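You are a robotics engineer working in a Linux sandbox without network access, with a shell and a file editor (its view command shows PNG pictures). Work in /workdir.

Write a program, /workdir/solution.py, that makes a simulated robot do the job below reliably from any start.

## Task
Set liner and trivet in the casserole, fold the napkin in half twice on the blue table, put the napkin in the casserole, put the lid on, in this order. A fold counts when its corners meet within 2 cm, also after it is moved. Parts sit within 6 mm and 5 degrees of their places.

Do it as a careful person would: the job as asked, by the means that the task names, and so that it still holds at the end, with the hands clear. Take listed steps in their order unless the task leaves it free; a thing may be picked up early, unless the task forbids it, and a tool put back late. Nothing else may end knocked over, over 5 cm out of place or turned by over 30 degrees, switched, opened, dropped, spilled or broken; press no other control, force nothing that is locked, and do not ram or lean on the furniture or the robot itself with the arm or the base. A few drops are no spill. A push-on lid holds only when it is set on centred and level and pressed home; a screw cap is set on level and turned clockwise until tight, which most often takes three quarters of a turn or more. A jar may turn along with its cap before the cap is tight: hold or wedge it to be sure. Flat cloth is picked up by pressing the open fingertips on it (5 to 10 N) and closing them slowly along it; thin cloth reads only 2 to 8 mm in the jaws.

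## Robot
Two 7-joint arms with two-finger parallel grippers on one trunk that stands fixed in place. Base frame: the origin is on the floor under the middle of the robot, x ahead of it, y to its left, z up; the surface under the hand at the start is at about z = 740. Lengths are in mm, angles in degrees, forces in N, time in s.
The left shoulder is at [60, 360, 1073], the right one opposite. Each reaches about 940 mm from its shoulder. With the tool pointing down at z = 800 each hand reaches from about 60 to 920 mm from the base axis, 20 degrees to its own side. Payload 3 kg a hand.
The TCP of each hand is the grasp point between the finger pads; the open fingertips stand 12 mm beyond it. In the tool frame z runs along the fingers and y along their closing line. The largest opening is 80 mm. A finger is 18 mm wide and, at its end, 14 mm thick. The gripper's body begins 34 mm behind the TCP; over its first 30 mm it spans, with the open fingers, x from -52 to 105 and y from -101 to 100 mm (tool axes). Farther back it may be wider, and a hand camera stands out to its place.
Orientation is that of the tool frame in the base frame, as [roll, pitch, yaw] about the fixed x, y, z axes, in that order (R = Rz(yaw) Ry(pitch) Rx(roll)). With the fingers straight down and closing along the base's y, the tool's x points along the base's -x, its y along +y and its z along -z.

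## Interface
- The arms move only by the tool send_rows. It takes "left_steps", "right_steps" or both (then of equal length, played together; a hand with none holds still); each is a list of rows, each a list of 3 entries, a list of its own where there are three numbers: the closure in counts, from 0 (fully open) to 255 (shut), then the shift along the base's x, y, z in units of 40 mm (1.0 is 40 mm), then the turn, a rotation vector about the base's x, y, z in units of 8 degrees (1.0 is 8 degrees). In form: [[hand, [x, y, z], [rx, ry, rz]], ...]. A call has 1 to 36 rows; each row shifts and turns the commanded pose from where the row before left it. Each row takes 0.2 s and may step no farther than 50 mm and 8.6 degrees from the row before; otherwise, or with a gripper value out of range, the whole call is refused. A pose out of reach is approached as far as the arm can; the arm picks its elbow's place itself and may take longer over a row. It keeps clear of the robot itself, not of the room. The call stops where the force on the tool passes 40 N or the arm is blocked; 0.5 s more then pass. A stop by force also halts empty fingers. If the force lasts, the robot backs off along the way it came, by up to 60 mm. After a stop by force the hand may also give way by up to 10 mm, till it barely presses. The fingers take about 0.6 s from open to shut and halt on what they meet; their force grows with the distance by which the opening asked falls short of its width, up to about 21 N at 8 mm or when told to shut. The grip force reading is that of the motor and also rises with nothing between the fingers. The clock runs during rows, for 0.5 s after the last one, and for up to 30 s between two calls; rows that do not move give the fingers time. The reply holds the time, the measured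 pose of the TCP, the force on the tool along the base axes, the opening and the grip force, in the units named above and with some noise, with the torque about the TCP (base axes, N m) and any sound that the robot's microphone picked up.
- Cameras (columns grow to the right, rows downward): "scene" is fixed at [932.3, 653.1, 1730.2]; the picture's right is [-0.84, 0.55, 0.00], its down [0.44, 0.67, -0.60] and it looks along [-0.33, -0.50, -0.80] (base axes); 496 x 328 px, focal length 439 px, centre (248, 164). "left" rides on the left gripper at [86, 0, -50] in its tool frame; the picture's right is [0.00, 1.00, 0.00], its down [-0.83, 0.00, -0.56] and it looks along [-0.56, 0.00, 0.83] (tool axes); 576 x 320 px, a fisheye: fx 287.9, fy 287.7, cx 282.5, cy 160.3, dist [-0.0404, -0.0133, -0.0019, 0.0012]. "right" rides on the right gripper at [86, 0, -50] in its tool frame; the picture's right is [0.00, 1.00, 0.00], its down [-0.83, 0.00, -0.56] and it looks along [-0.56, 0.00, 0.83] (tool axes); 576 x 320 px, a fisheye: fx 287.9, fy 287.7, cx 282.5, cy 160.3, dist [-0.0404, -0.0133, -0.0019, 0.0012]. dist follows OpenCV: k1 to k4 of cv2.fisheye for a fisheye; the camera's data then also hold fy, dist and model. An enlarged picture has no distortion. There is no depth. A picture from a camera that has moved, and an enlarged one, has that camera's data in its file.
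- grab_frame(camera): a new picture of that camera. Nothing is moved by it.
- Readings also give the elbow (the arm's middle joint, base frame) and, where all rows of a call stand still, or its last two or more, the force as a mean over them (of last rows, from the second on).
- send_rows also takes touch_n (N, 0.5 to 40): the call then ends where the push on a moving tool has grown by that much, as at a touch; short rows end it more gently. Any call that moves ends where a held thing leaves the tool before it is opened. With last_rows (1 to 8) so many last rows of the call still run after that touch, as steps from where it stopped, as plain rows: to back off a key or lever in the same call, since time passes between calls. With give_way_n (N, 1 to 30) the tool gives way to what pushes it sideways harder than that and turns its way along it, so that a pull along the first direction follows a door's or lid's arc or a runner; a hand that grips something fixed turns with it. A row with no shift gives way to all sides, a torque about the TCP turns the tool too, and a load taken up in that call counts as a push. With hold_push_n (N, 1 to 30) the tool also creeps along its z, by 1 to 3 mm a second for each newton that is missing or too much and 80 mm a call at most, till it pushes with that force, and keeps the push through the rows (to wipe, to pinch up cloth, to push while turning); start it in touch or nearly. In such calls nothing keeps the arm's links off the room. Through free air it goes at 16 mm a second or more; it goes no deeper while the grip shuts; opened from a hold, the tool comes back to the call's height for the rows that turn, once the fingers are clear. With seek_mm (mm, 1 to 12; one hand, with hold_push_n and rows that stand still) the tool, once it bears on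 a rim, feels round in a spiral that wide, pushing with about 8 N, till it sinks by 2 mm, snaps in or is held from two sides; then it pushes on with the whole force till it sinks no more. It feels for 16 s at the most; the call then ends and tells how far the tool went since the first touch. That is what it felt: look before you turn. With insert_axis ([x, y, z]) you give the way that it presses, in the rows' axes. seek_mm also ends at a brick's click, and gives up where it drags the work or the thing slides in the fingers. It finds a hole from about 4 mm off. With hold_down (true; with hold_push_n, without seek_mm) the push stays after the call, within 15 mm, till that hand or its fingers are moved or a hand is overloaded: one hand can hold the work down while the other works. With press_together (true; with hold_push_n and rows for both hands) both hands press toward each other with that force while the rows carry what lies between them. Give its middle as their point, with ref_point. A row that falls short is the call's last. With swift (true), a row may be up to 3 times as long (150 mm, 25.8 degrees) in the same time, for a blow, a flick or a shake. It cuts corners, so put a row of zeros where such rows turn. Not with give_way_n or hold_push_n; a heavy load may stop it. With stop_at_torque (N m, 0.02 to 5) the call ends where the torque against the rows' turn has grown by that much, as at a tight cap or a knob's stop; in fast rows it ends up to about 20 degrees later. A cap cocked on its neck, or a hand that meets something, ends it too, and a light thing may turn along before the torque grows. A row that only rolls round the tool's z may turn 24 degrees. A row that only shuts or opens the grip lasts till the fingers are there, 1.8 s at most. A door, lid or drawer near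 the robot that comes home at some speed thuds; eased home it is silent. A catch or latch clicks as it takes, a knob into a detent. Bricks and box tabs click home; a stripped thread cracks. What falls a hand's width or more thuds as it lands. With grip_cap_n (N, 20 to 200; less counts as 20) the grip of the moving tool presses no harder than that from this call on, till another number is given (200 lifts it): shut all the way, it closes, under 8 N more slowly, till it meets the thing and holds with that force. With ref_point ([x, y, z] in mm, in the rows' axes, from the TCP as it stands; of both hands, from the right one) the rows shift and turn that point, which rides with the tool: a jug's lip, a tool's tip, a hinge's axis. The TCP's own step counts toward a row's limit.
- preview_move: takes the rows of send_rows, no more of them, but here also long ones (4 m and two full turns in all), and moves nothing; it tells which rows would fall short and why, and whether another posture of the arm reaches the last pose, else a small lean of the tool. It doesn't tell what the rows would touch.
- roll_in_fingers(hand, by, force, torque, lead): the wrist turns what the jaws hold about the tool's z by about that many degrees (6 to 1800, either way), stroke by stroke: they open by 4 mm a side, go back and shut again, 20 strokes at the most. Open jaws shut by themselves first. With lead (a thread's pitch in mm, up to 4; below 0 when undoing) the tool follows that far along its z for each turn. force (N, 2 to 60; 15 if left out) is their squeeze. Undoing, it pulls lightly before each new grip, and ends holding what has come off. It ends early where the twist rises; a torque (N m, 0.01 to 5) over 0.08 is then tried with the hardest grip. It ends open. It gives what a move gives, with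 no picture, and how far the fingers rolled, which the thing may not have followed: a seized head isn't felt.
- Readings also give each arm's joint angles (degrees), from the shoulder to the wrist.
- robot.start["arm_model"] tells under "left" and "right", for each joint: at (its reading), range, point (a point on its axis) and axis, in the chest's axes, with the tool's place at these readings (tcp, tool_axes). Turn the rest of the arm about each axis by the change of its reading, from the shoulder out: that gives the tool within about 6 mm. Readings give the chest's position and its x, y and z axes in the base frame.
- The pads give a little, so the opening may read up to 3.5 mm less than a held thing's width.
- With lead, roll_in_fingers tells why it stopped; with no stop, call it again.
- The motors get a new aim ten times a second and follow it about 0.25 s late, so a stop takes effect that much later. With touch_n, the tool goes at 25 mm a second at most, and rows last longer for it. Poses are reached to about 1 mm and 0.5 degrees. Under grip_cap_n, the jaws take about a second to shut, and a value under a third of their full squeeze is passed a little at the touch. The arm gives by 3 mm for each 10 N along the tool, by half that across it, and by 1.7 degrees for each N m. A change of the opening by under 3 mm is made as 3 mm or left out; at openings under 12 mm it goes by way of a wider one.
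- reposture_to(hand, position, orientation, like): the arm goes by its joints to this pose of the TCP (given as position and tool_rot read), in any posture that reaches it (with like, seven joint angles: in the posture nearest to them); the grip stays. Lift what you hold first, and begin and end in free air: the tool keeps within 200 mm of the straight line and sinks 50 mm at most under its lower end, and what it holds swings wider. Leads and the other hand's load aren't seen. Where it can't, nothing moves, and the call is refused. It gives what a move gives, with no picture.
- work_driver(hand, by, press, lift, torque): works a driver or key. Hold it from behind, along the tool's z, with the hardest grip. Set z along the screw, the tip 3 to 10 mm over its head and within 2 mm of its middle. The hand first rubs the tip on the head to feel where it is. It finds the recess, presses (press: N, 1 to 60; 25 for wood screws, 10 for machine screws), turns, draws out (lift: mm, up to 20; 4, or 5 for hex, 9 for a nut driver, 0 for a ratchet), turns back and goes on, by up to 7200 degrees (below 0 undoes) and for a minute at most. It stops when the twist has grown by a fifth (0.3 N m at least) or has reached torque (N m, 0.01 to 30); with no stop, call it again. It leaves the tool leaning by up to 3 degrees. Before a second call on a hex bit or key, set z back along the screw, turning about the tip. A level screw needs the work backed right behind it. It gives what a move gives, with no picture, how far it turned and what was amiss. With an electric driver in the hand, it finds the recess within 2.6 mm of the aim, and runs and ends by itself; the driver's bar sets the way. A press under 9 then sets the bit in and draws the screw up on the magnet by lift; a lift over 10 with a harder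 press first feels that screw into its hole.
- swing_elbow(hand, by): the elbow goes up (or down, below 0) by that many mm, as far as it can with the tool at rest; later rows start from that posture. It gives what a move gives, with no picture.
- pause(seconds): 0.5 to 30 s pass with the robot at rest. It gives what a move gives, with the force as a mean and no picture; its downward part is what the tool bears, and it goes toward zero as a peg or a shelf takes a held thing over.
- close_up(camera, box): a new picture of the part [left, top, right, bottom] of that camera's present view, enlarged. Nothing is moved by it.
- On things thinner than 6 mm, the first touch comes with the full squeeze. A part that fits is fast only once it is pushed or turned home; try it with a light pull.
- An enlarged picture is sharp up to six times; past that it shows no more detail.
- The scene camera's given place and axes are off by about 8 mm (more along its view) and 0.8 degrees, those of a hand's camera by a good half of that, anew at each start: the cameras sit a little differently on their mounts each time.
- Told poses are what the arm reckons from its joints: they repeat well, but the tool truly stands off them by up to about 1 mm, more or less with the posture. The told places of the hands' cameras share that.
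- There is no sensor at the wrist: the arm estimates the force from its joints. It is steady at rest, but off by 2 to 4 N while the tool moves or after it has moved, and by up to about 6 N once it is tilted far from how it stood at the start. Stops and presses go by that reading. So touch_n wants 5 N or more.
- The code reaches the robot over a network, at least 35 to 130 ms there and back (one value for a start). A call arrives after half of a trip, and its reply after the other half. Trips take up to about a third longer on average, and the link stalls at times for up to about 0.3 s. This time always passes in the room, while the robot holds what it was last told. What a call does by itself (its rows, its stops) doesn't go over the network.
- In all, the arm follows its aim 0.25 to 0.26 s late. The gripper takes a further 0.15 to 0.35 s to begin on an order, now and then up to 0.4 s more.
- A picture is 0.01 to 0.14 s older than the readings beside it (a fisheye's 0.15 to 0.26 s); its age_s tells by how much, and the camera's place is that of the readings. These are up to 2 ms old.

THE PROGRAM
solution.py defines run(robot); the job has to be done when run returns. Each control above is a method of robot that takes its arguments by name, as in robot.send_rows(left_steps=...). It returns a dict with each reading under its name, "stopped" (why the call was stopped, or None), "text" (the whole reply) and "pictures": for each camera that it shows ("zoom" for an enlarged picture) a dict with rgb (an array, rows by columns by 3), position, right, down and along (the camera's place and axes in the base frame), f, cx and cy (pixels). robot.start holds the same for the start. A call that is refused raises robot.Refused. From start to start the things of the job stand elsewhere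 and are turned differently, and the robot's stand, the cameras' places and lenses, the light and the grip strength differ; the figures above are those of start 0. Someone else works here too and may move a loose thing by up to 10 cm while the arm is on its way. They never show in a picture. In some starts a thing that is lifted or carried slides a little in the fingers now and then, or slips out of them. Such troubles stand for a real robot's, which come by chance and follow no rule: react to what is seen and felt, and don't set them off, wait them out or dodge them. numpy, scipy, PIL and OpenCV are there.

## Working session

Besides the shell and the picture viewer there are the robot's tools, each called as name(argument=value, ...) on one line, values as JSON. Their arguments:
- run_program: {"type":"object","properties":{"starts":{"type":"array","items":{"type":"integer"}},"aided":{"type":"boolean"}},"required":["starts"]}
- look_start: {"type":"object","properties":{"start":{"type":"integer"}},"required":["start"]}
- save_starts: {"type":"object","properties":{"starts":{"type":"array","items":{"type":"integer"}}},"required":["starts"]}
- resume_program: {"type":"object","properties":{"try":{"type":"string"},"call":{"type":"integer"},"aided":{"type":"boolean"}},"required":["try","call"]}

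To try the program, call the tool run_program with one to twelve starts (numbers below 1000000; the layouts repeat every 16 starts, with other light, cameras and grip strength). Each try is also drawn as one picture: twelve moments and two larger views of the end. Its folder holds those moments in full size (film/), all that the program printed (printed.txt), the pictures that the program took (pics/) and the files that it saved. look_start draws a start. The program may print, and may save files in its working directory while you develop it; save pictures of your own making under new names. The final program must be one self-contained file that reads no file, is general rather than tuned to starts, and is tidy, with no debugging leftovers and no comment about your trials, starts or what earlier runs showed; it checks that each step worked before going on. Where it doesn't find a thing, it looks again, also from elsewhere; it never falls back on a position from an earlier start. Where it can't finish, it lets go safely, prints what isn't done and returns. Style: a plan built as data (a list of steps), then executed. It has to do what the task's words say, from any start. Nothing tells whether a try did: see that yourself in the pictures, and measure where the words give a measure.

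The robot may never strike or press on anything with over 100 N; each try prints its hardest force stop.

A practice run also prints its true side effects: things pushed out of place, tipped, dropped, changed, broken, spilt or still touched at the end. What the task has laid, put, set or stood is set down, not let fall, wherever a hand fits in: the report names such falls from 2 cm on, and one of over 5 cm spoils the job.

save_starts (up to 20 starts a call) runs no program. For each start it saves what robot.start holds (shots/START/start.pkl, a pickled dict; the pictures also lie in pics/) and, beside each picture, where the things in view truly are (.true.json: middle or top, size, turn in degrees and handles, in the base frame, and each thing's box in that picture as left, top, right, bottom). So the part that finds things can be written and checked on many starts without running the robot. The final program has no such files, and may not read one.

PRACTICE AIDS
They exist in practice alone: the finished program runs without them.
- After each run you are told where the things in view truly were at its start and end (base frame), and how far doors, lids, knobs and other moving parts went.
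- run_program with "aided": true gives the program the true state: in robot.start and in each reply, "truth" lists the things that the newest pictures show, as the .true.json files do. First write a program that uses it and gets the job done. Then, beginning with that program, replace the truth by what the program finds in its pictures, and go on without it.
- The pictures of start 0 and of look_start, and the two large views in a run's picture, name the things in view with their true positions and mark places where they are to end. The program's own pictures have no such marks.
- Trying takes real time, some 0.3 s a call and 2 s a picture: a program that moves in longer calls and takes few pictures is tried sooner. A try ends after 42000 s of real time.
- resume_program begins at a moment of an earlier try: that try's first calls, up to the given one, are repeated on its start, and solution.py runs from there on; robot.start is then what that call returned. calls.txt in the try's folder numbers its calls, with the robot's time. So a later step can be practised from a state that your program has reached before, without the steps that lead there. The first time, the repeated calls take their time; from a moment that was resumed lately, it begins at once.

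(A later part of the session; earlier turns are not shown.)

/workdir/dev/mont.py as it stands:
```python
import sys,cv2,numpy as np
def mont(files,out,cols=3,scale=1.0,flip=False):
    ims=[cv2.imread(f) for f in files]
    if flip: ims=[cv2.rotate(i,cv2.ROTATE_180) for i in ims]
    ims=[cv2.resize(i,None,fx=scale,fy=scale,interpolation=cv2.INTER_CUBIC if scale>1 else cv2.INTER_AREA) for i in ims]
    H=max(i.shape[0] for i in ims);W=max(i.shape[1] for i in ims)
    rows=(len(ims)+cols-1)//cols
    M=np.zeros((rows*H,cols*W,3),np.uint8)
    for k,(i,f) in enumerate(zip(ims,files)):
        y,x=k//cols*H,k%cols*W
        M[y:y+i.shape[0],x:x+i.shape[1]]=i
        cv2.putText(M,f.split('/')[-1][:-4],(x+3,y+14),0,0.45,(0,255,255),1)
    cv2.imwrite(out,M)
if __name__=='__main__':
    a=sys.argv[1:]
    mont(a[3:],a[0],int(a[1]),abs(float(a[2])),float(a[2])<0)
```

run_program(starts=[156,157,158,159,160,161,162,163,164,165,166,167], aided=true)

```text
start 156: the program ran to its end; ended at 490 s after 268 calls; force stops 0; side effects: none; picture: runs/069_start156/film.png
truly, at the start (base frame, mm): casserole middle [582.0, -53.0, 768.0], turned -93.0 degrees; steel liner middle [595.0, -346.0, 767.0], turned -103.0 degrees; steel trivet middle [665.0, 528.0, 750.0], turned 135.0 degrees; napkin middle [494.0, 243.0, 741.0], its own corners [[365.0, 370.0, 741.0], [371.0, 111.0, 742.0], [623.0, 115.0, 743.0], [623.0, 373.0, 742.0]], 100% lying open; blue table top [700.0, 100.0, 740.0], turned -90.0 degrees; casserole top [582.0, -53.0, 756.0], turned -93.0 degrees; casserole lid middle [894.0, 166.0, 763.0], turned 124.0 degrees
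truly, at the end (base frame, mm): casserole middle [582.0, -53.0, 768.0], turned -93.0 degrees; steel liner middle [584.0, -53.0, 775.0], turned -102.0 degrees; blue table top [700.0, 100.0, 740.0], turned -90.0 degrees; casserole lid middle [583.0, -52.0, 817.0], turned 124.0 degrees
set the liner in the casserole: the liner has been moved
Done.

start 157: the program ran to its end; ended at 496 s after 264 calls; force stops 0; side effects: none; picture: runs/069_start157/film.png
truly, at the start (base frame, mm): casserole middle [542.0, -111.0, 768.0], turned -93.0 degrees; steel liner middle [550.0, -446.0, 767.0], turned -87.0 degrees; steel trivet middle [540.0, 488.0, 750.0], turned -117.0 degrees; napkin middle [483.0, 177.0, 741.0], its own corners [[342.0, 292.0, 741.0], [372.0, 35.0, 741.0], [622.0, 61.0, 743.0], [599.0, 318.0, 742.0]], 100% lying open; blue table top [700.0, 50.0, 740.0], turned -90.0 degrees; casserole top [542.0, -111.0, 756.0], turned -93.0 degrees; casserole lid middle [855.0, 178.0, 763.0], turned 23.0 degrees
truly, at the end (base frame, mm): casserole middle [541.0, -111.0, 768.0], turned -94.0 degrees; steel liner middle [542.0, -111.0, 775.0], turned -83.0 degrees; steel trivet middle [542.0, -111.0, 762.0], turned -117.0 degrees; casserole lid middle [542.0, -112.0, 817.0], turned 22.0 degrees
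Done.

start 158: the program ran to its end; ended at 618 s after 317 calls; force stops 0; side effects: none; picture: runs/069_start158/film.png
truly, at the start (base frame, mm): casserole middle [563.0, -42.0, 768.0], turned -86.0 degrees; steel liner middle [593.0, -367.0, 767.0], turned 60.0 degrees; steel trivet middle [511.0, 587.0, 750.0], turned 79.0 degrees; napkin middle [545.0, 233.0, 741.0], its own corners [[408.0, 352.0, 741.0], [431.0, 94.0, 742.0], [682.0, 113.0, 743.0], [666.0, 371.0, 742.0]], 100% lying open; blue table top [750.0, 100.0, 740.0], turned -90.0 degrees; casserole top [563.0, -42.0, 756.0], turned -86.0 degrees; casserole lid middle [882.0, 107.0, 763.0], turned -92.0 degrees
truly, at the end (base frame, mm): casserole middle [563.0, -42.0, 768.0], turned -86.0 degrees; steel liner middle [564.0, -42.0, 775.0], turned 60.0 degrees; blue table top [750.0, 100.0, 740.0], turned -90.0 degrees; casserole lid middle [565.0, -42.0, 817.0], turned -93.0 degrees
fold the napkin in half again: the pinch did not gather all layers evenly
put the napkin in the casserole: the fingers did not get the whole crease
Done.

start 159: the program ran to its end; ended at 721 s after 377 calls; force stops 1, the hardest at 102 N; side effects: none; picture: runs/069_start159/film.png
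truly, at the start (base frame, mm): casserole middle [499.0, -134.0, 768.0], turned 11.0 degrees; steel liner middle [487.0, -423.0, 767.0], turned 179.0 degrees; steel trivet middle [630.0, 499.0, 750.0], turned 116.0 degrees; napkin middle [520.0, 188.0, 741.0], its own corners [[384.0, 308.0, 741.0], [405.0, 50.0, 743.0], [656.0, 67.0, 743.0], [642.0, 325.0, 742.0]], 100% lying open; blue table top [700.0, 50.0, 740.0], turned -90.0 degrees; casserole top [499.0, -134.0, 756.0], turned 11.0 degrees; casserole lid middle [850.0, 70.0, 763.0], turned 177.0 degrees
truly, at the end (base frame, mm): casserole middle [500.0, -134.0, 768.0], turned 11.0 degrees; steel liner middle [500.0, -134.0, 775.0], turned 179.0 degrees; steel trivet middle [501.0, -133.0, 762.0], turned 113.0 degrees; napkin middle [554.0, 229.0, 744.0], its own corners [[643.0, 211.0, 741.0], [640.0, 228.0, 741.0], [622.0, 175.0, 741.0], [627.0, 180.0, 744.0]], 29% lying open; blue table top [700.0, 50.0, 740.0], turned -90.0 degrees; casserole top [500.0, -134.0, 756.0], turned 11.0 degrees; casserole lid middle [850.0, 70.0, 763.0], turned 177.0 degrees
put the napkin in the casserole: the fingers did not get the whole crease
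put the napkin in the casserole: the fingers did not get the whole crease
put the napkin in the casserole: the fingers did not get the whole crease
put the napkin in the casserole: the fingers did not get the whole crease
put the napkin in the casserole: the fingers did not get the whole crease
put the napkin in the casserole: the fingers did not get the whole crease
put the napkin in the casserole: the fingers did not get the whole crease
Not done: put the napkin in the casserole; put the lid on

start 160: the program ran to its end; ended at 504 s after 272 calls; force stops 0; side effects: none; picture: runs/069_start160/film.png
truly, at the start (base frame, mm): casserole middle [498.0, -149.0, 768.0], turned -96.0 degrees; steel liner middle [669.0, -461.0, 767.0], turned -122.0 degrees; steel trivet middle [554.0, 423.0, 750.0], turned 29.0 degrees; napkin middle [500.0, 133.0, 741.0], its own corners [[367.0, 257.0, 741.0], [380.0, -2.0, 742.0], [632.0, 8.0, 743.0], [626.0, 267.0, 742.0]], 100% lying open; blue table top [700.0, 0.0, 740.0], turned -90.0 degrees; casserole top [498.0, -149.0, 756.0], turned -96.0 degrees; casserole lid middle [856.0, 51.0, 763.0], turned -134.0 degrees
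truly, at the end (base frame, mm): casserole middle [498.0, -148.0, 768.0], turned -96.0 degrees; blue table top [700.0, 0.0, 740.0], turned -90.0 degrees; casserole lid middle [500.0, -147.0, 817.0], turned -134.0 degrees
Done.

start 161: the program ran to its end; ended at 520 s after 288 calls; force stops 0; side effects: none; picture: runs/069_start161/film.png
truly, at the start (base frame, mm): casserole middle [540.0, -216.0, 768.0], turned -106.0 degrees; steel liner middle [477.0, -517.0, 767.0], turned -87.0 degrees; steel trivet middle [647.0, 396.0, 750.0], turned 77.0 degrees; napkin middle [520.0, 88.0, 741.0], its own corners [[384.0, 208.0, 741.0], [405.0, -50.0, 743.0], [656.0, -33.0, 743.0], [642.0, 225.0, 742.0]], 100% lying open; blue table top [700.0, -50.0, 740.0], turned -90.0 degrees; casserole top [540.0, -216.0, 756.0], turned -106.0 degrees; casserole lid middle [857.0, 0.0, 763.0], turned 103.0 degrees
truly, at the end (base frame, mm): casserole middle [539.0, -216.0, 768.0], turned -105.0 degrees; blue table top [700.0, -50.0, 740.0], turned -90.0 degrees; casserole lid middle [540.0, -217.0, 817.0], turned 103.0 degrees
set the liner in the casserole: the liner has been moved
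Done.

start 162: the program ran to its end; ended at 505 s after 271 calls; force stops 0; side effects: none; picture: runs/069_start162/film.png
truly, at the start (base frame, mm): casserole middle [496.0, -159.0, 768.0], turned -91.0 degrees; steel liner middle [523.0, -466.0, 767.0], turned -34.0 degrees; steel trivet middle [578.0, 430.0, 750.0], turned -170.0 degrees; napkin middle [520.0, 138.0, 741.0], its own corners [[384.0, 258.0, 741.0], [405.0, 0.0, 743.0], [656.0, 17.0, 743.0], [642.0, 275.0, 742.0]], 100% lying open; blue table top [700.0, 0.0, 740.0], turned -90.0 degrees; casserole top [496.0, -159.0, 756.0], turned -91.0 degrees; casserole lid middle [844.0, 65.0, 763.0], turned 87.0 degrees
truly, at the end (base frame, mm): casserole middle [496.0, -159.0, 768.0], turned -91.0 degrees; steel liner middle [497.0, -158.0, 775.0], turned -37.0 degrees; steel trivet middle [499.0, -156.0, 762.0], turned -172.0 degrees; blue table top [700.0, 0.0, 740.0], turned -90.0 degrees; casserole lid middle [499.0, -158.0, 817.0], turned 87.0 degrees
Done.

start 163: the program ran to its end; ended at 520 s after 281 calls; force stops 0; side effects: none; picture: runs/069_start163/film.png
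truly, at the start (base frame, mm): casserole middle [482.0, -195.0, 768.0], turned -89.0 degrees; steel liner middle [469.0, -516.0, 767.0], turned 132.0 degrees; steel trivet middle [603.0, 375.0, 750.0], turned 15.0 degrees; napkin middle [520.0, 88.0, 741.0], its own corners [[384.0, 208.0, 741.0], [405.0, -50.0, 743.0], [656.0, -33.0, 743.0], [642.0, 225.0, 742.0]], 100% lying open; blue table top [700.0, -50.0, 740.0], turned -90.0 degrees; casserole top [482.0, -195.0, 756.0], turned -89.0 degrees; casserole lid middle [850.0, -39.0, 763.0], turned 21.0 degrees
truly, at the end (base frame, mm): casserole middle [482.0, -195.0, 768.0], turned -89.0 degrees; steel liner middle [482.0, -195.0, 775.0], turned 129.0 degrees; steel trivet middle [482.0, -194.0, 762.0], turned 13.0 degrees; blue table top [700.0, -50.0, 740.0], turned -90.0 degrees; casserole lid middle [483.0, -195.0, 817.0], turned 21.0 degrees
put the lid on: stopped in row 7 (right hand): the held thing left the tool; the commanded pose is now the measured one
Done.

start 164: the program ran to its end; ended at 546 s after 292 calls; force stops 0; side effects: none; picture: runs/069_start164/film.png
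truly, at the start (base frame, mm): casserole middle [492.0, -195.0, 768.0], turned -94.0 degrees; steel liner middle [550.0, -504.0, 767.0], turned 64.0 degrees; steel trivet middle [501.0, 405.0, 750.0], turned -61.0 degrees; napkin middle [520.0, 88.0, 741.0], its own corners [[384.0, 208.0, 741.0], [405.0, -50.0, 743.0], [656.0, -33.0, 743.0], [642.0, 225.0, 742.0]], 100% lying open; blue table top [700.0, -50.0, 740.0], turned -90.0 degrees; casserole top [492.0, -195.0, 756.0], turned -94.0 degrees; casserole lid middle [867.0, 42.0, 763.0], turned 65.0 degrees
truly, at the end (base frame, mm): casserole middle [492.0, -195.0, 768.0], turned -94.0 degrees; blue table top [700.0, -50.0, 740.0], turned -90.0 degrees; casserole lid middle [493.0, -194.0, 817.0], turned 65.0 degrees
put the lid on: stopped in row 7 (left hand): the held thing left the tool; the commanded pose is now the measured one
Done.

start 165: the program ran to its end; ended at 463 s after 257 calls; force stops 0; side effects: none; picture: runs/069_start165/film.png
truly, at the start (base frame, mm): casserole middle [504.0, -244.0, 768.0], turned 90.0 degrees; steel liner middle [544.0, -521.0, 767.0], turned -10.0 degrees; steel trivet middle [439.0, 422.0, 750.0], turned -20.0 degrees; napkin middle [520.0, 88.0, 741.0], its own corners [[384.0, 208.0, 741.0], [405.0, -50.0, 743.0], [656.0, -33.0, 743.0], [642.0, 225.0, 742.0]], 100% lying open; blue table top [700.0, -50.0, 740.0], turned -90.0 degrees; casserole top [504.0, -244.0, 756.0], turned 90.0 degrees; casserole lid middle [821.0, 22.0, 763.0], turned -107.0 degrees
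truly, at the end (base frame, mm): casserole middle [504.0, -244.0, 768.0], turned 90.0 degrees; steel liner middle [504.0, -243.0, 775.0], turned -7.0 degrees; steel trivet middle [503.0, -241.0, 762.0], turned -22.0 degrees; napkin middle [505.0, -244.0, 759.0], its own corners [[545.0, -322.0, 760.0], [545.0, -320.0, 758.0], [540.0, -322.0, 757.0], [543.0, -323.0, 761.0]], 27% lying open; blue table top [700.0, -50.0, 740.0], turned -90.0 degrees; casserole lid middle [504.0, -243.0, 817.0], turned -107.0 degrees
Done.

start 166: the program ran to its end; ended at 500 s after 269 calls; force stops 0; side effects: none; picture: runs/069_start166/film.png
truly, at the start (base frame, mm): casserole middle [582.0, -172.0, 768.0], turned -90.0 degrees; steel liner middle [608.0, -474.0, 767.0], turned -161.0 degrees; steel trivet middle [627.0, 426.0, 750.0], turned 124.0 degrees; napkin middle [520.0, 138.0, 741.0], its own corners [[384.0, 258.0, 741.0], [405.0, 0.0, 743.0], [656.0, 17.0, 743.0], [642.0, 275.0, 742.0]], 100% lying open; blue table top [700.0, 0.0, 740.0], turned -90.0 degrees; casserole top [582.0, -172.0, 756.0], turned -90.0 degrees; casserole lid middle [879.0, 20.0, 763.0], turned -102.0 degrees
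truly, at the end (base frame, mm): casserole middle [581.0, -172.0, 768.0], turned -90.0 degrees; steel liner middle [582.0, -172.0, 775.0], turned -157.0 degrees; steel trivet middle [583.0, -171.0, 762.0], turned 125.0 degrees; napkin middle [583.0, -173.0, 759.0], its own corners [[634.0, -245.0, 759.0], [634.0, -241.0, 758.0], [627.0, -245.0, 757.0], [632.0, -246.0, 761.0]], 26% lying open; blue table top [700.0, 0.0, 740.0], turned -90.0 degrees; casserole lid middle [582.0, -172.0, 817.0], turned -102.0 degrees
Done.

start 167: the program ran to its end; ended at 491 s after 266 calls; force stops 0; side effects: none; picture: runs/069_start167/film.png
truly, at the start (base frame, mm): casserole middle [624.0, -67.0, 768.0], turned -89.0 degrees; steel liner middle [652.0, -337.0, 767.0], turned -5.0 degrees; steel trivet middle [688.0, 542.0, 750.0], turned 50.0 degrees; napkin middle [620.0, 238.0, 741.0], its own corners [[484.0, 358.0, 741.0], [505.0, 100.0, 743.0], [756.0, 117.0, 743.0], [742.0, 375.0, 742.0]], 100% lying open; blue table top [800.0, 100.0, 740.0], turned -90.0 degrees; casserole top [624.0, -67.0, 756.0], turned -89.0 degrees; casserole lid middle [902.0, 143.0, 763.0], turned 88.0 degrees
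truly, at the end (base frame, mm): casserole middle [624.0, -66.0, 768.0], turned -89.0 degrees; blue table top [800.0, 100.0, 740.0], turned -90.0 degrees; casserole lid middle [625.0, -67.0, 817.0], turned 88.0 degrees
Done.
```

```bash
cd /workdir/dev; python3 fs.py 069 | cut -c1-330; sed -n '/== fold the napkin in half again/,$p' ../runs/069_start159/log.txt | grep -v -E "SHORT|posture" | cut -c1-250
```

```text
156: e-61,-57 l0,-2 [119,122,108,111] w[4.5,2.7] d[18,21,19,22] r[4.3,2.5] 127x128 S11[[4,5],[-2,10],[-3,2]] | sc[2.2,4.1] r[2.2,3.9] 126x126 S6[[3,1],[0,4],[-2,1]]
157: e-60,-58 l0,-1 [116,122,106,110] w[4,2.3] d[19,23,19,23] r[4,2.5] 127x127 S11[[4,7],[-2,10],[-3,3]] | sc[2.3,3.1] r[2.1,2.9] 125x125 S7[[1,3],[-2,6],[-3,2]]
158: e-60,-57 l0,-2 [114,122,98,112] w[4.2,2.9] d[29,24,29,24] !! e-64,-61 l-1,1 [116,116,96,102] w[2.6,2.6] d[27,23,29,36] r[2.6,2.6] 125x127 S25[[23,-10],[11,3],[0,-1]] r[2.6,1.9] !! 129x129 S23[[22,-8],[10,3],[1,-1]] | sc[3.5,2.6] r[3.5,2.6] 123x127 S20[[9,-2],[-2,12],[-7,8]]
159: e-59,-57 l0,0 [118,126,108,112] w[3.5,2.6] d[20,14,20,18] r[3.4,2.3] 130x128 S57[[17,-2],[-29,31],[-28,23]] r[2.5,2] !! 133x129 S57[[16,-2],[-31,31],[-29,24]] r[2.2,2.1] !! 133x128 S57[[18,-1],[-28,32],[-28,24]] r[2.7,2.1] !! 132x128 S56[[17,-2],[-29,30],[-28,26]] r[2.5,2] !! 128x130 S56[[16,-4],[-28,31],[-26,26]] r[2.2,2.1
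160: e-59,-54 l-1,-1 [120,125,107,110] w[2.3,2.9] d[18,23,20,23] r[2.3,2.9] 127x129 S12[[6,6],[-2,11],[-3,3]] | sc[2.3,3.8] r[2.3,3.8] 125x125 S7[[3,2],[-2,6],[-4,3]]
161: e-59,-56 l-1,0 [122,121,109,112] w[3.6,2.4] d[17,21,18,21] r[3.6,2.4] 127x129 S12[[5,3],[-3,11],[-3,3]] | sc[2.2,3.6] r[2.2,3.6] 126x126 S9[[4,0],[-2,6],[0,0]]
162: e-60,-57 l0,-1 [119,122,108,112] w[3.8,3.5] d[20,20,21,21] r[3.8,2.4] 128x128 S10[[4,2],[-2,8],[-2,-1]] | sc[2.4,3.8] r[2.4,3.5] 126x126 S6[[3,0],[-1,4],[-1,-1]]
163: e-59,-57 l0,0 [122,126,111,112] w[4.2,3.2] d[17,20,17,20] r[4,3.2] 127x128 S10[[3,6],[-2,10],[-4,2]] | sc[2.3,4] r[2.3,4] 126x126 S6[[2,2],[-3,5],[-3,2]]
164: e-61,-56 l-1,-1 [114,122,108,111] w[3.9,2.7] d[18,23,19,22] r[3.9,2.4] 127x127 S10[[5,7],[-1,10],[-3,2]] | sc[2.4,3.9] r[2.1,3.9] 125x125 S6[[4,2],[1,4],[-1,2]]
165: e-60,-57 l0,0 [120,120,108,110] w[4,2.5] d[20,21,21,22] r[4,2.5] 126x128 S12[[6,2],[-3,11],[-5,4]] | sc[2.2,3.8] r[2.2,3.5] 125x125 S6[[2,1],[-2,5],[-2,2]]
166: e-59,-53 l0,-1 [122,122,106,109] w[3.2,3] d[19,24,21,24] r[3,3] 126x127 S12[[8,2],[1,7],[-3,1]] | sc[2.2,4.5] r[2.2,4.5] 125x127 S8[[4,1],[-1,7],[-1,2]]
167: e-61,-55 l0,-1 e-60,-57 l0,-1 [116,124,108,100] w[2.5,2.8] d[18,31,20,33] r[2.4,2.8] 124x129 S17[[5,2],[-7,14],[-1,2]] | sc[2.4,2.8] r[2.3,2.8] 124x127 S11[[2,2],[-5,10],[-1,3]]
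  307 #192 == fold the napkin in half again
  309 #195  cloth [524. 210.] line 135.0 125x257 box [ -63.   63. -130.  128.] own [[-59,-130],[-57,128],[-63,128],[-63,-130]] S 259 top 13.0
  328 #203  extent [128 132  16] w [40.8 41. ] True
  345 #210  extent [118 126 108 112] w [3.5 2.6] drawn [20 14 20 18]
  359 #212  release [3.4 2.3]
  377 #221  cloth [534. 213.] line 100.6 130x128 box [-66.  68. -63.  63.] own [[-38,-86],[-21,-88],[-67,-55],[-66,-63]] S 57 top 24.0
  377 #221 == put the napkin in the casserole
  383 #225  rim liner  [ 0.3 -0.5] su 0.97
  391 #229  cloth [534. 214.] line 100.7 133x130 box [-67.  68. -63.  63.] own [[-38,-86],[-21,-88],[-68,-55],[-67,-63]] S 57 top 24.0
  414 #238  release [2.5 2. ]
  420 #241 !! trouble
  432 #247  rim liner  [ 0.3 -0.9] su 0.98
  439 #251  cloth [535. 215.] line 101.8 133x129 box [-67.  74. -63.  63.] own [[-38,-87],[-22,-89],[-69,-56],[-67,-63]] S 57 top 21.0
  462 #260  release [2.2 2.1]
  468 #263 !! trouble
  481 #269  rim liner  [ 0.3 -0.5] su 1.01
  488 #273  cloth [543. 216.] line 100.9 133x128 box [-67.  69. -62.  63.] own [[-39,-86],[-21,-87],[-67,-54],[-67,-62]] S 57 top 20.0
  512 #282  release [2.7 2.1]
  517 #285 !! trouble
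  529 #291  rim liner  [ 0.5 -0.6] su 0.97
  536 #295  cloth [539. 216.] line 102.7 132x128 box [-67.  75. -62.  62.] own [[-39,-88],[-22,-90],[-68,-58],[-67,-62]] S 56 top 21.0
  559 #304  release [2.5 2. ]
  564 #307 !! trouble
  576 #313  rim liner  [ 0.4 -0.6] su 0.98
  583 #317  cloth [542. 221.] line 105.9 128x130 box [-69.  70. -58.  65.] own [[-43,-84],[-27,-88],[-71,-53],[-69,-58]] S 56 top 21.0
  607 #326  release [2.2 2.1]
  612 #329 !! trouble
  624 #335  rim liner  [ 0.4 -0.9] su 0.98
  632 #339  cloth [548. 220.] line 104.1 131x127 box [-65.  74. -62.  61.] own [[-39,-87],[-22,-89],[-67,-57],[-65,-62]] S 56 top 21.0
  655 #348  release [2.6 2.1]
  660 #351 !! trouble
  673 #357  rim liner  [ 0.4 -0.5] su 1.00
  680 #361  cloth [547. 221.] line 105.5 131x127 box [-66.  74. -61.  62.] own [[-39,-87],[-22,-90],[-68,-57],[-66,-61]] S 56 top 21.0
  704 #370  release [2.5 2. ]
  709 #373 !! trouble
  721 #377 end
```

View /workdir/runs/069_start159/film.png

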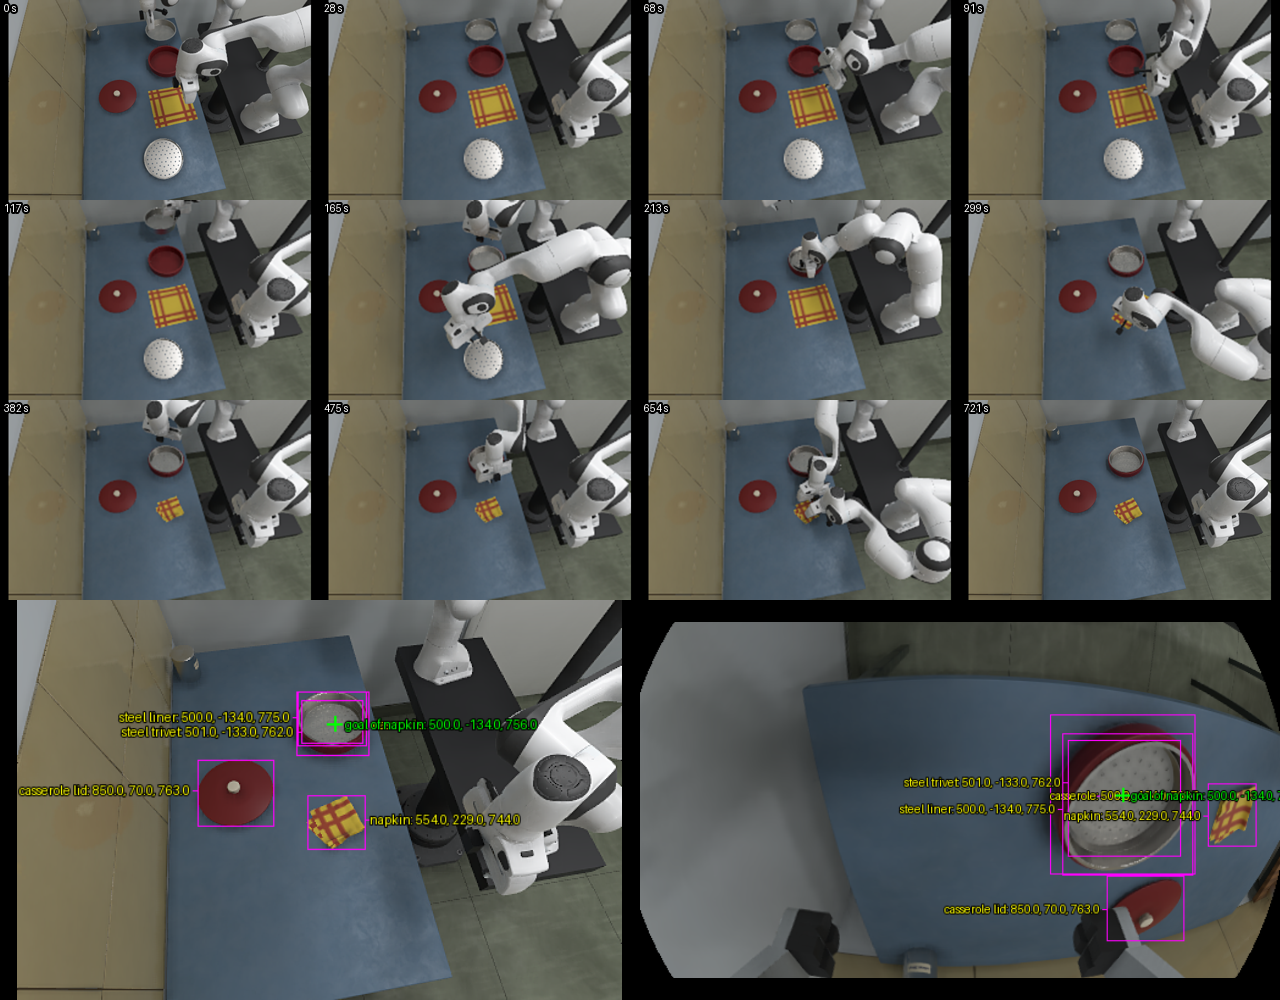

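```bash
cd /workdir/runs/069_start159; grep -n -B6 -A4 "STOP" log.txt | cut -c1-230 | head -60; ls pics | tail -40 | tr '\n' ' '; ls film; sed -n '200,224p' calls.txt | cut -c1-200
```

```text
44-  122 #87    posture left [ 414.   49. 1076.] [ -6. -33.  46. 148.  45.  38. -78.] [ -56.  288. 1370.] dt 2.1
45-  126 #90    posture left [ 609.   23. 1105.] [  8.  27.  24.  79.   9.  88. -65.] [ 262.  299. 1322.] dt 2.7
46-  127 #92  held liner off guess [ 1.9  0.  -0.2] tilt 0.7 su 0.68 err [-0.  -0.7 -0.1] true tilt 1
47-  131 #94    posture left [ 414.   49. 1076.] [ -6. -33.  46. 148.  46.  39. -78.] [ -55.  288. 1370.] dt 2.7
48-  135 #97    posture left [ 609.   23. 1105.] [  9.  26.  22.  79.  10.  88. -66.] [ 261.  298. 1323.] dt 2.8
49-  136 #99  held liner off guess [ 0.3 -0.2 -0.1] tilt 0.2 su 0.68 err [-0.  -0.4  0.6] true tilt 0
50:  142 #102    STOP stopped in row 12 (right hand): the force on the tool passed its limit at 102 N (the readings a [609, 22, 1105] [389, -134, 809] [-1, 0, -2] [1, 0, 0]
51-  142 #102  lowered liner [0.6, -0.3, 0.1] above seat 17.6
52-  151 #107    posture left [ 320.  480. 1080.] [-25. -50.   0. 160.  -0.  70. -25.] [-113.  280. 1338.] dt 3.1
53-  156 #109    posture right [ 526.  -87. 1048.] [ 51.  16. -18. 100.  -7.  89. -26.] [ 181. -252. 1357.] dt 2.4
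54-  156 #111  seated liner True su 0.96 [ 1.2 -0.2] [0. 0. 7.] 0
226_left.json 226_left.png 229_left.json 229_left.png 238_right.json 238_right.png 245_left.json 245_left.png 246_right.json 246_right.png 258_left.json 258_left.png 263_right.json 263_right.png 267_left.json 267_left.png 287_right.json 287_right.png 291_left.json 291_left.png 311_right.json 311_right.png 315_left.json 315_left.png 335_right.json 335_right.png 339_left.json 339_left.png 358_right.json 358_right.png 362_left.json 362_left.png 382_right.json 382_right.png 386_left.json 386_left.png 405_right.json 405_right.png 409_left.json 409_left.png 00_0s.png
01_28s.png
02_68s.png
03_91s.png
04_117s.png
05_165s.png
06_213s.png
07_299s.png
08_382s.png
09_475s.png
10_654s.png
11_721s.png
200 323.4 s send_rows
201 326.6 s send_rows
202 327.6 s pause
203 327.6 s grab_frame
204 329.8 s send_rows
205 341.2 s send_rows
206 342.9 s send_rows
207 343.9 s send_rows
208 344.9 s pause
209 345.0 s grab_frame
210 345.1 s grab_frame
211 351.4 s send_rows
212 358.8 s send_rows
213 360.8 s send_rows
214 362.5 s send_rows
215 364.3 s send_rows
216 366.2 s send_rows
217 369.1 s reposture_to
218 371.3 s send_rows
219 375.9 s reposture_to
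220 376.9 s pause
221 377.0 s grab_frame
222 379.6 s reposture_to
223 382.3 s reposture_to
224 383.4 s pause
```

```bash
cd /workdir/runs; grep -A1 "passed its limit" */log.txt | grep -v "^--" | sed -e 's/stopped in row//; s/the force on the tool passed its limit//; s/(the readings.\{1,6\}//' | cut -c1-190 | tail -50; grep -h "lowered liner" */log.txt | awk '{print $NF}' | sort -n | awk '{printf "%s ", $1}' | cut -c1-1200; echo; grep -h "lowered trivet" 05*/log.txt 06*/log.txt | awk '{print $NF}' | sort -n | awk '{printf "%s ", $1}' | cut -c1-1200
```

```text
027_start10/log.txt:  148 #99    STOP  6 (right hand):  at 40 N rom after the [621.2, -59.9, 1108.6] [432.4, -238.9, 808.7]
027_start10/log.txt-  149 #101  lowered liner above seat 18.7 [ 0. -1. 24.] 0
027_start5/log.txt:  105 #76    STOP  6 (right hand):  at 40 N rom after the [598.5, -76.4, 1106.8] [393.7, -247.5, 808.2]
027_start5/log.txt-  106 #78  lowered liner above seat 17.6 [ 0.  0. 25.] 0
029_start13/log.txt:  458 #277    STOP  7 (right hand):  at 57 N rom after the [320.6, 482.8, 1079.3] [631.5, -197.8, 811.1]
029_start13/log.txt-  460 #278 !! trouble
029_start13/log.txt:  474 #286    STOP  8 (right hand):  at 51 N rom after the [321.0, 482.0, 1079.7] [638.1, -197.9, 806.2]
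029_start13/log.txt-  476 #287 !! trouble
029_start13/log.txt:  490 #296    STOP  6 (right hand):  at 40 N rom after the [321.0, 482.1, 1079.7] [636.0, -198.4, 808.7]
029_start13/log.txt-  492 #297 !! trouble
029_start13/log.txt:  506 #305    STOP  8 (right hand):  at 48 N rom after the [320.6, 482.6, 1079.7] [639.5, -197.1, 806.2]
029_start13/log.txt-  508 #306 !! trouble
031_start13/log.txt:  261 #172    STOP  8 (left hand):  at 46 N rom after the  [468.7, 298.0, 753.2] [483.9, 129.5, 754.2]
031_start13/log.txt-  269 #177 TRIAL {'n': 1, 'V': (38, 0, 0, 8, 0), 'v': [18, 20, 16, 16], 'd1': [19, 18, 19, 14], 'w1': [2.0, 2.0], 'w2': [2.0, 2.0], 'own': [[131, 126], [-129, 125], [-131
031_start14/log.txt:  136 #96    STOP  1 (right hand):  at 40 N rom after the [672.9, 114.8, 1105.2] [453.8, -41.5, 808.1]
031_start14/log.txt-  142 #99    posture left [ 320.  480. 1080.] [-24. -50.  -0. 160.  -0.  70. -24.] [-114.  282. 1338.] dt 3.3
033_start10/log.txt:  157 #112    STOP  2 (right hand):  at 40 N rom after the [622.4, -60.2, 1107.8] [432.7, -237.8, 808.6]
033_start10/log.txt-  163 #115    posture left [ 320.  480. 1080.] [-24. -50.  -1. 160.  -0.  70. -24.] [-115.  283. 1338.] dt 3.4
033_start13/log.txt:  302 #187    STOP  7 (left hand):  at 47 N rom after the  [471.1, 272.3, 753.1] [340.3, -400.0, 1080.5]
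033_start13/log.txt-  304 #188  slid [-4.6 39.7]
035_start106/log.txt:  448 #247    STOP  2 (right hand):  at 50 N rom after the [624.2, 329.8, 1106.9] [617.5, -263.4, 772.5]
035_start106/log.txt-  451 #248 !! trouble
035_start106/log.txt:  463 #257    STOP  11 (right hand):  at 46 N rom after th [624.2, 329.9, 1107.1] [618.5, -220.3, 810.5]
035_start106/log.txt-  465 #258 !! trouble
035_start106/log.txt:  477 #267    STOP  11 (right hand):  at 55 N rom after th [624.5, 329.8, 1106.8] [623.1, -220.9, 810.1]
035_start106/log.txt-  479 #268 !! trouble
035_start106/log.txt:  491 #277    STOP  11 (right hand):  at 40 N rom after th [624.2, 329.8, 1107.0] [627.1, -219.0, 811.4]
035_start106/log.txt-  493 #278 !! trouble
035_start106/log.txt:  505 #287    STOP  11 (right hand):  at 40 N rom after th [624.2, 329.9, 1107.1] [630.8, -218.3, 811.1]
035_start106/log.txt-  508 #288 !! trouble
035_start106/log.txt:  519 #297    STOP  11 (right hand):  at 49 N rom after th [624.1, 329.9, 1107.0] [612.1, -287.9, 811.1]
035_start106/log.txt-  522 #298 !! trouble
035_start107/log.txt:   90 #69    STOP  1 (right hand):  at 40 N rom after the [618.2, -30.3, 1104.8] [398.7, -186.0, 808.3]
035_start107/log.txt-   96 #72    posture left [ 320.  480. 1080.] [-24. -50.  -1. 160.  -1.  71. -24.] [-115.  285. 1338.] dt 3.3
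067_start4/log.txt:  328 #196    STOP  1 (right hand):  at 40 N 601, -38, 1105] [382, -196, 809] [0, 0, 0] [2, 0, 1]
067_start4/log.txt-  336 #201    posture left [ 320.  480. 1080.] [-24. -50.  -0. 160.  -0.  70. -25.] [-114.  282. 1338.] dt 3.3
068_start8/log.txt:  136 #96    STOP  12 (right hand):  at 40 N 04, -88, 1105] [384, -244, 808] [0, 0, 0] [2, 1, -1]
068_start8/log.txt-  136 #96  lowered liner [1.6, 1.3, -1.1] above seat 16.3
069_start159/log.txt:  142 #102    STOP  12 (right hand):  at 102 N 9, 22, 1105] [389, -134, 809] [-1, 0, -2] [1, 0, 0]
069_start159/log.txt-  142 #102  lowered liner [0.6, -0.3, 0.1] above seat 17.6
0 0 0 0 0 0 0 0 1 13.6 14.0 14.1 14.1 14.2 14.3 14.4 14.5 14.6 14.8 15.1 15.1 15.1 15.2 15.2 15.3 15.3 15.3 15.3 15.4 15.4 15.5 15.5 15.5 15.5 15.6 15.6 15.7 15.8 15.8 15.8 15.9 15.9 15.9 15.9 15.9 15.9 15.9 16.0 16.0 16.0 16.1 16.1 16.2 16.2 16.2 16.2 16.2 16.2 16.2 16.3 16.3 16.3 16.3 16.3 16.3 16.4 16.4 16.5 16.5 16.5 16.5 16.5 16.5 16.6 16.6 16.6 16.6 16.6 16.6 16.6 16.6 16.7 16.7 16.7 16.7 16.8 16.8 16.8 16.9 16.9 16.9 17.0 17.0 17.0 17.0 17.0 17.1 17.1 17.1 17.1 17.2 17.2 17.2 17.2 17.2 17.2 17.2 17.3 17.3 17.3 17.3 17.4 17.4 17.4 17.4 17.4 17.4 17.5 17.5 17.5 17.5 17.6 17.6 17.6 17.6 17.7 17.7 17.8 17.8 17.8 17.8 17.8 17.8 17.9 17.9 17.9 18.1 18.2 18.2 18.3 18.3 18.3 18.6 18.6 18.6 18.7 18.8 19.1 19.1 19.3 20.0 21.4 21.7 22.8 23.4 

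20.9 21.7 22.5 23.0 23.2 23.5 23.5 23.7 23.7 23.8 23.9 24.1 24.2 24.2 24.2 24.2 24.4 24.4 24.4 24.5 24.6 24.8 24.8 25.0 25.0 25.1 25.2 25.2 25.8 25.8 26.2 26.2 26.6 grep: 05*/log.txt: No such file or directory
```

```bash
cd /workdir/runs/069_start159; python3 /workdir/dev/mont.py /tmp/m.png 2 1.2 pics/245_left.png pics/246_right.png pics/258_left.png pics/267_left.png
```

```text
(no output)
```

View /tmp/m.png

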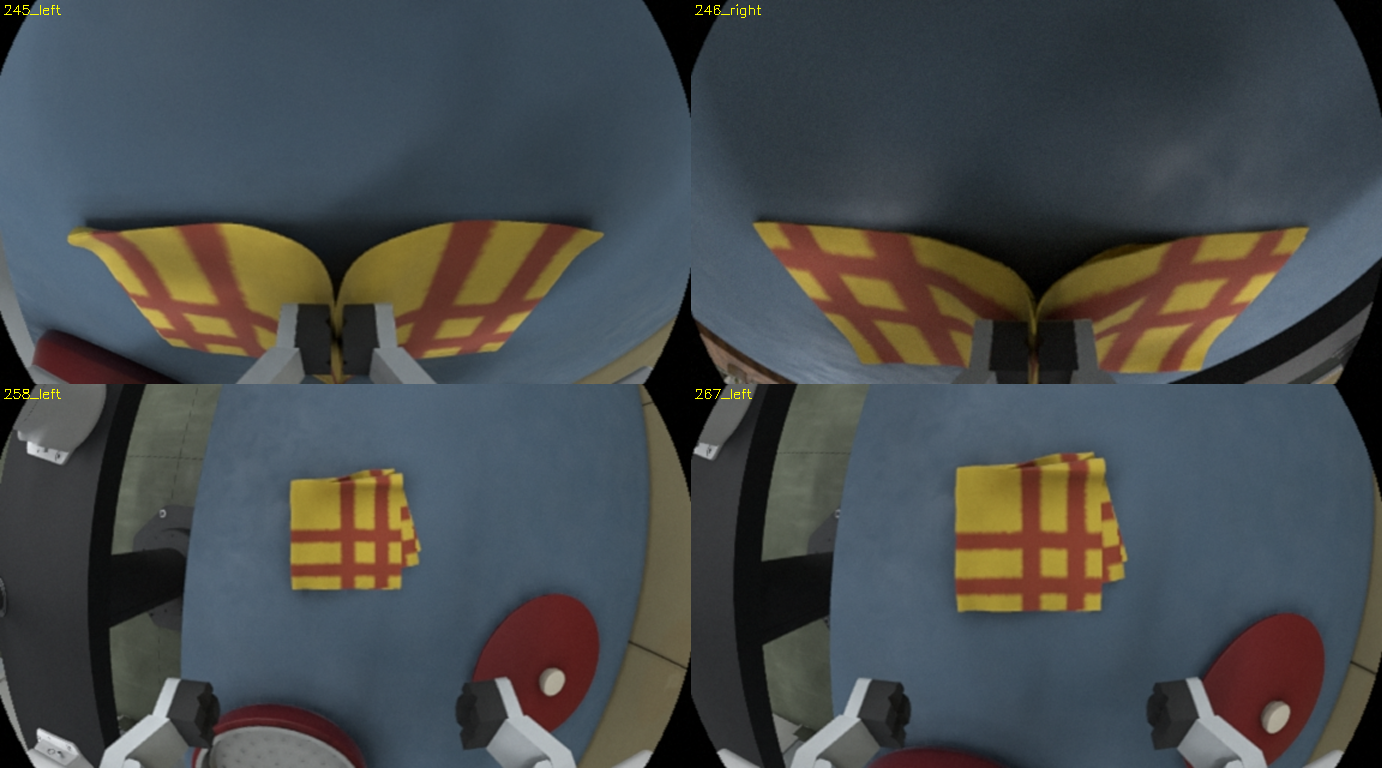

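```bash
cd /workdir/runs/069_start159; sed -n '/== fold the napkin in half$/,/== fold the napkin in half again/p' log.txt | grep -v -E "posture" | cut -c1-220; sed -n '/== fold the napkin in half again/,/== put/p' log.txt | grep -E "SHORT|STOP" | cut -c1-260; cd ..; for d in 060_* 069_*; do echo -n "${d#*start}:"; sed -n '/== fold the napkin in half again/,$p' $d/log.txt | grep -o "top [0-9.]*" | cut -c5- | tr '\n' ' '; echo; done; cd 069_start159; python3 - <<'E'
from PIL import Image
a=Image.open('pics/229_left.png').crop((180,80,400,240)).resize((880,640),Image.BICUBIC)
b=Image.open('pics/267_left.png').crop((200,40,400,200)).resize((800,640),Image.BICUBIC)
m=Image.new('RGB',(1680,640)); m.paste(a,(0,0)); m.paste(b,(880,0)); m.save('/tmp/m.png')
E
```

```text
  227 #153 == fold the napkin in half
  233 #157  cloth [522. 187.] line 93.7 255x252 box [-129.  130. -129.  130.] own [[130,130],[-129,125],[-128,-126],[130,-129]] S 363 top 7.0
  243 #161  slid [-1.9 29.9]
  247 #165  cloth [521. 215.] line 93.7 256x253 box [-130.  131. -129.  130.] own [[130,130],[-130,126],[-128,-126],[131,-129]] S 364 top 4.0
  265 #173  extent [122 124  42] w [37.5 37.6] True
  276 #180  extent [106 106 106 106] w [1.8 1.8] drawn [20 19 22 17]
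  287 #182  release [1.8 1.8]
  307 #192  cloth [525. 210.] line 134.9 125x257 box [ -63.   63. -129.  129.] own [[-58,-130],[-57,129],[-63,129],[-63,-129]] S 259 top 13.0
  307 #192 == fold the napkin in half again
140:13.0 21.0 21.0 34.0 
141:13.0 14.0 14.0 28.0 
142:13.0 22.0 22.0 35.0 
143:13.0 23.0 23.0 37.0 
144:13.0 22.0 22.0 31.0 
145:13.0 21.0 21.0 30.0 
146:13.0 20.0 20.0 29.0 
147:13.0 20.0 20.0 31.0 
148:13.0 17.0 17.0 14.0 15.0 28.0 
149:13.0 24.0 24.0 39.0 
150:13.0 22.0 22.0 29.0 
151:12.0 20.0 20.0 31.0 
156:13.0 20.0 20.0 31.0 
157:13.0 21.0 21.0 32.0 
158:13.0 12.0 16.0 16.0 19.0 38.0 
159:13.0 24.0 24.0 21.0 20.0 21.0 21.0 21.0 21.0 
160:13.0 22.0 22.0 37.0 
161:13.0 22.0 22.0 34.0 
162:13.0 16.0 16.0 30.0 
163:12.0 21.0 21.0 33.0 
164:12.0 20.0 20.0 29.0 
165:12.0 22.0 22.0 30.0 
166:14.0 18.0 18.0 33.0 
167:12.0 12.0 22.0 22.0 36.0 
```

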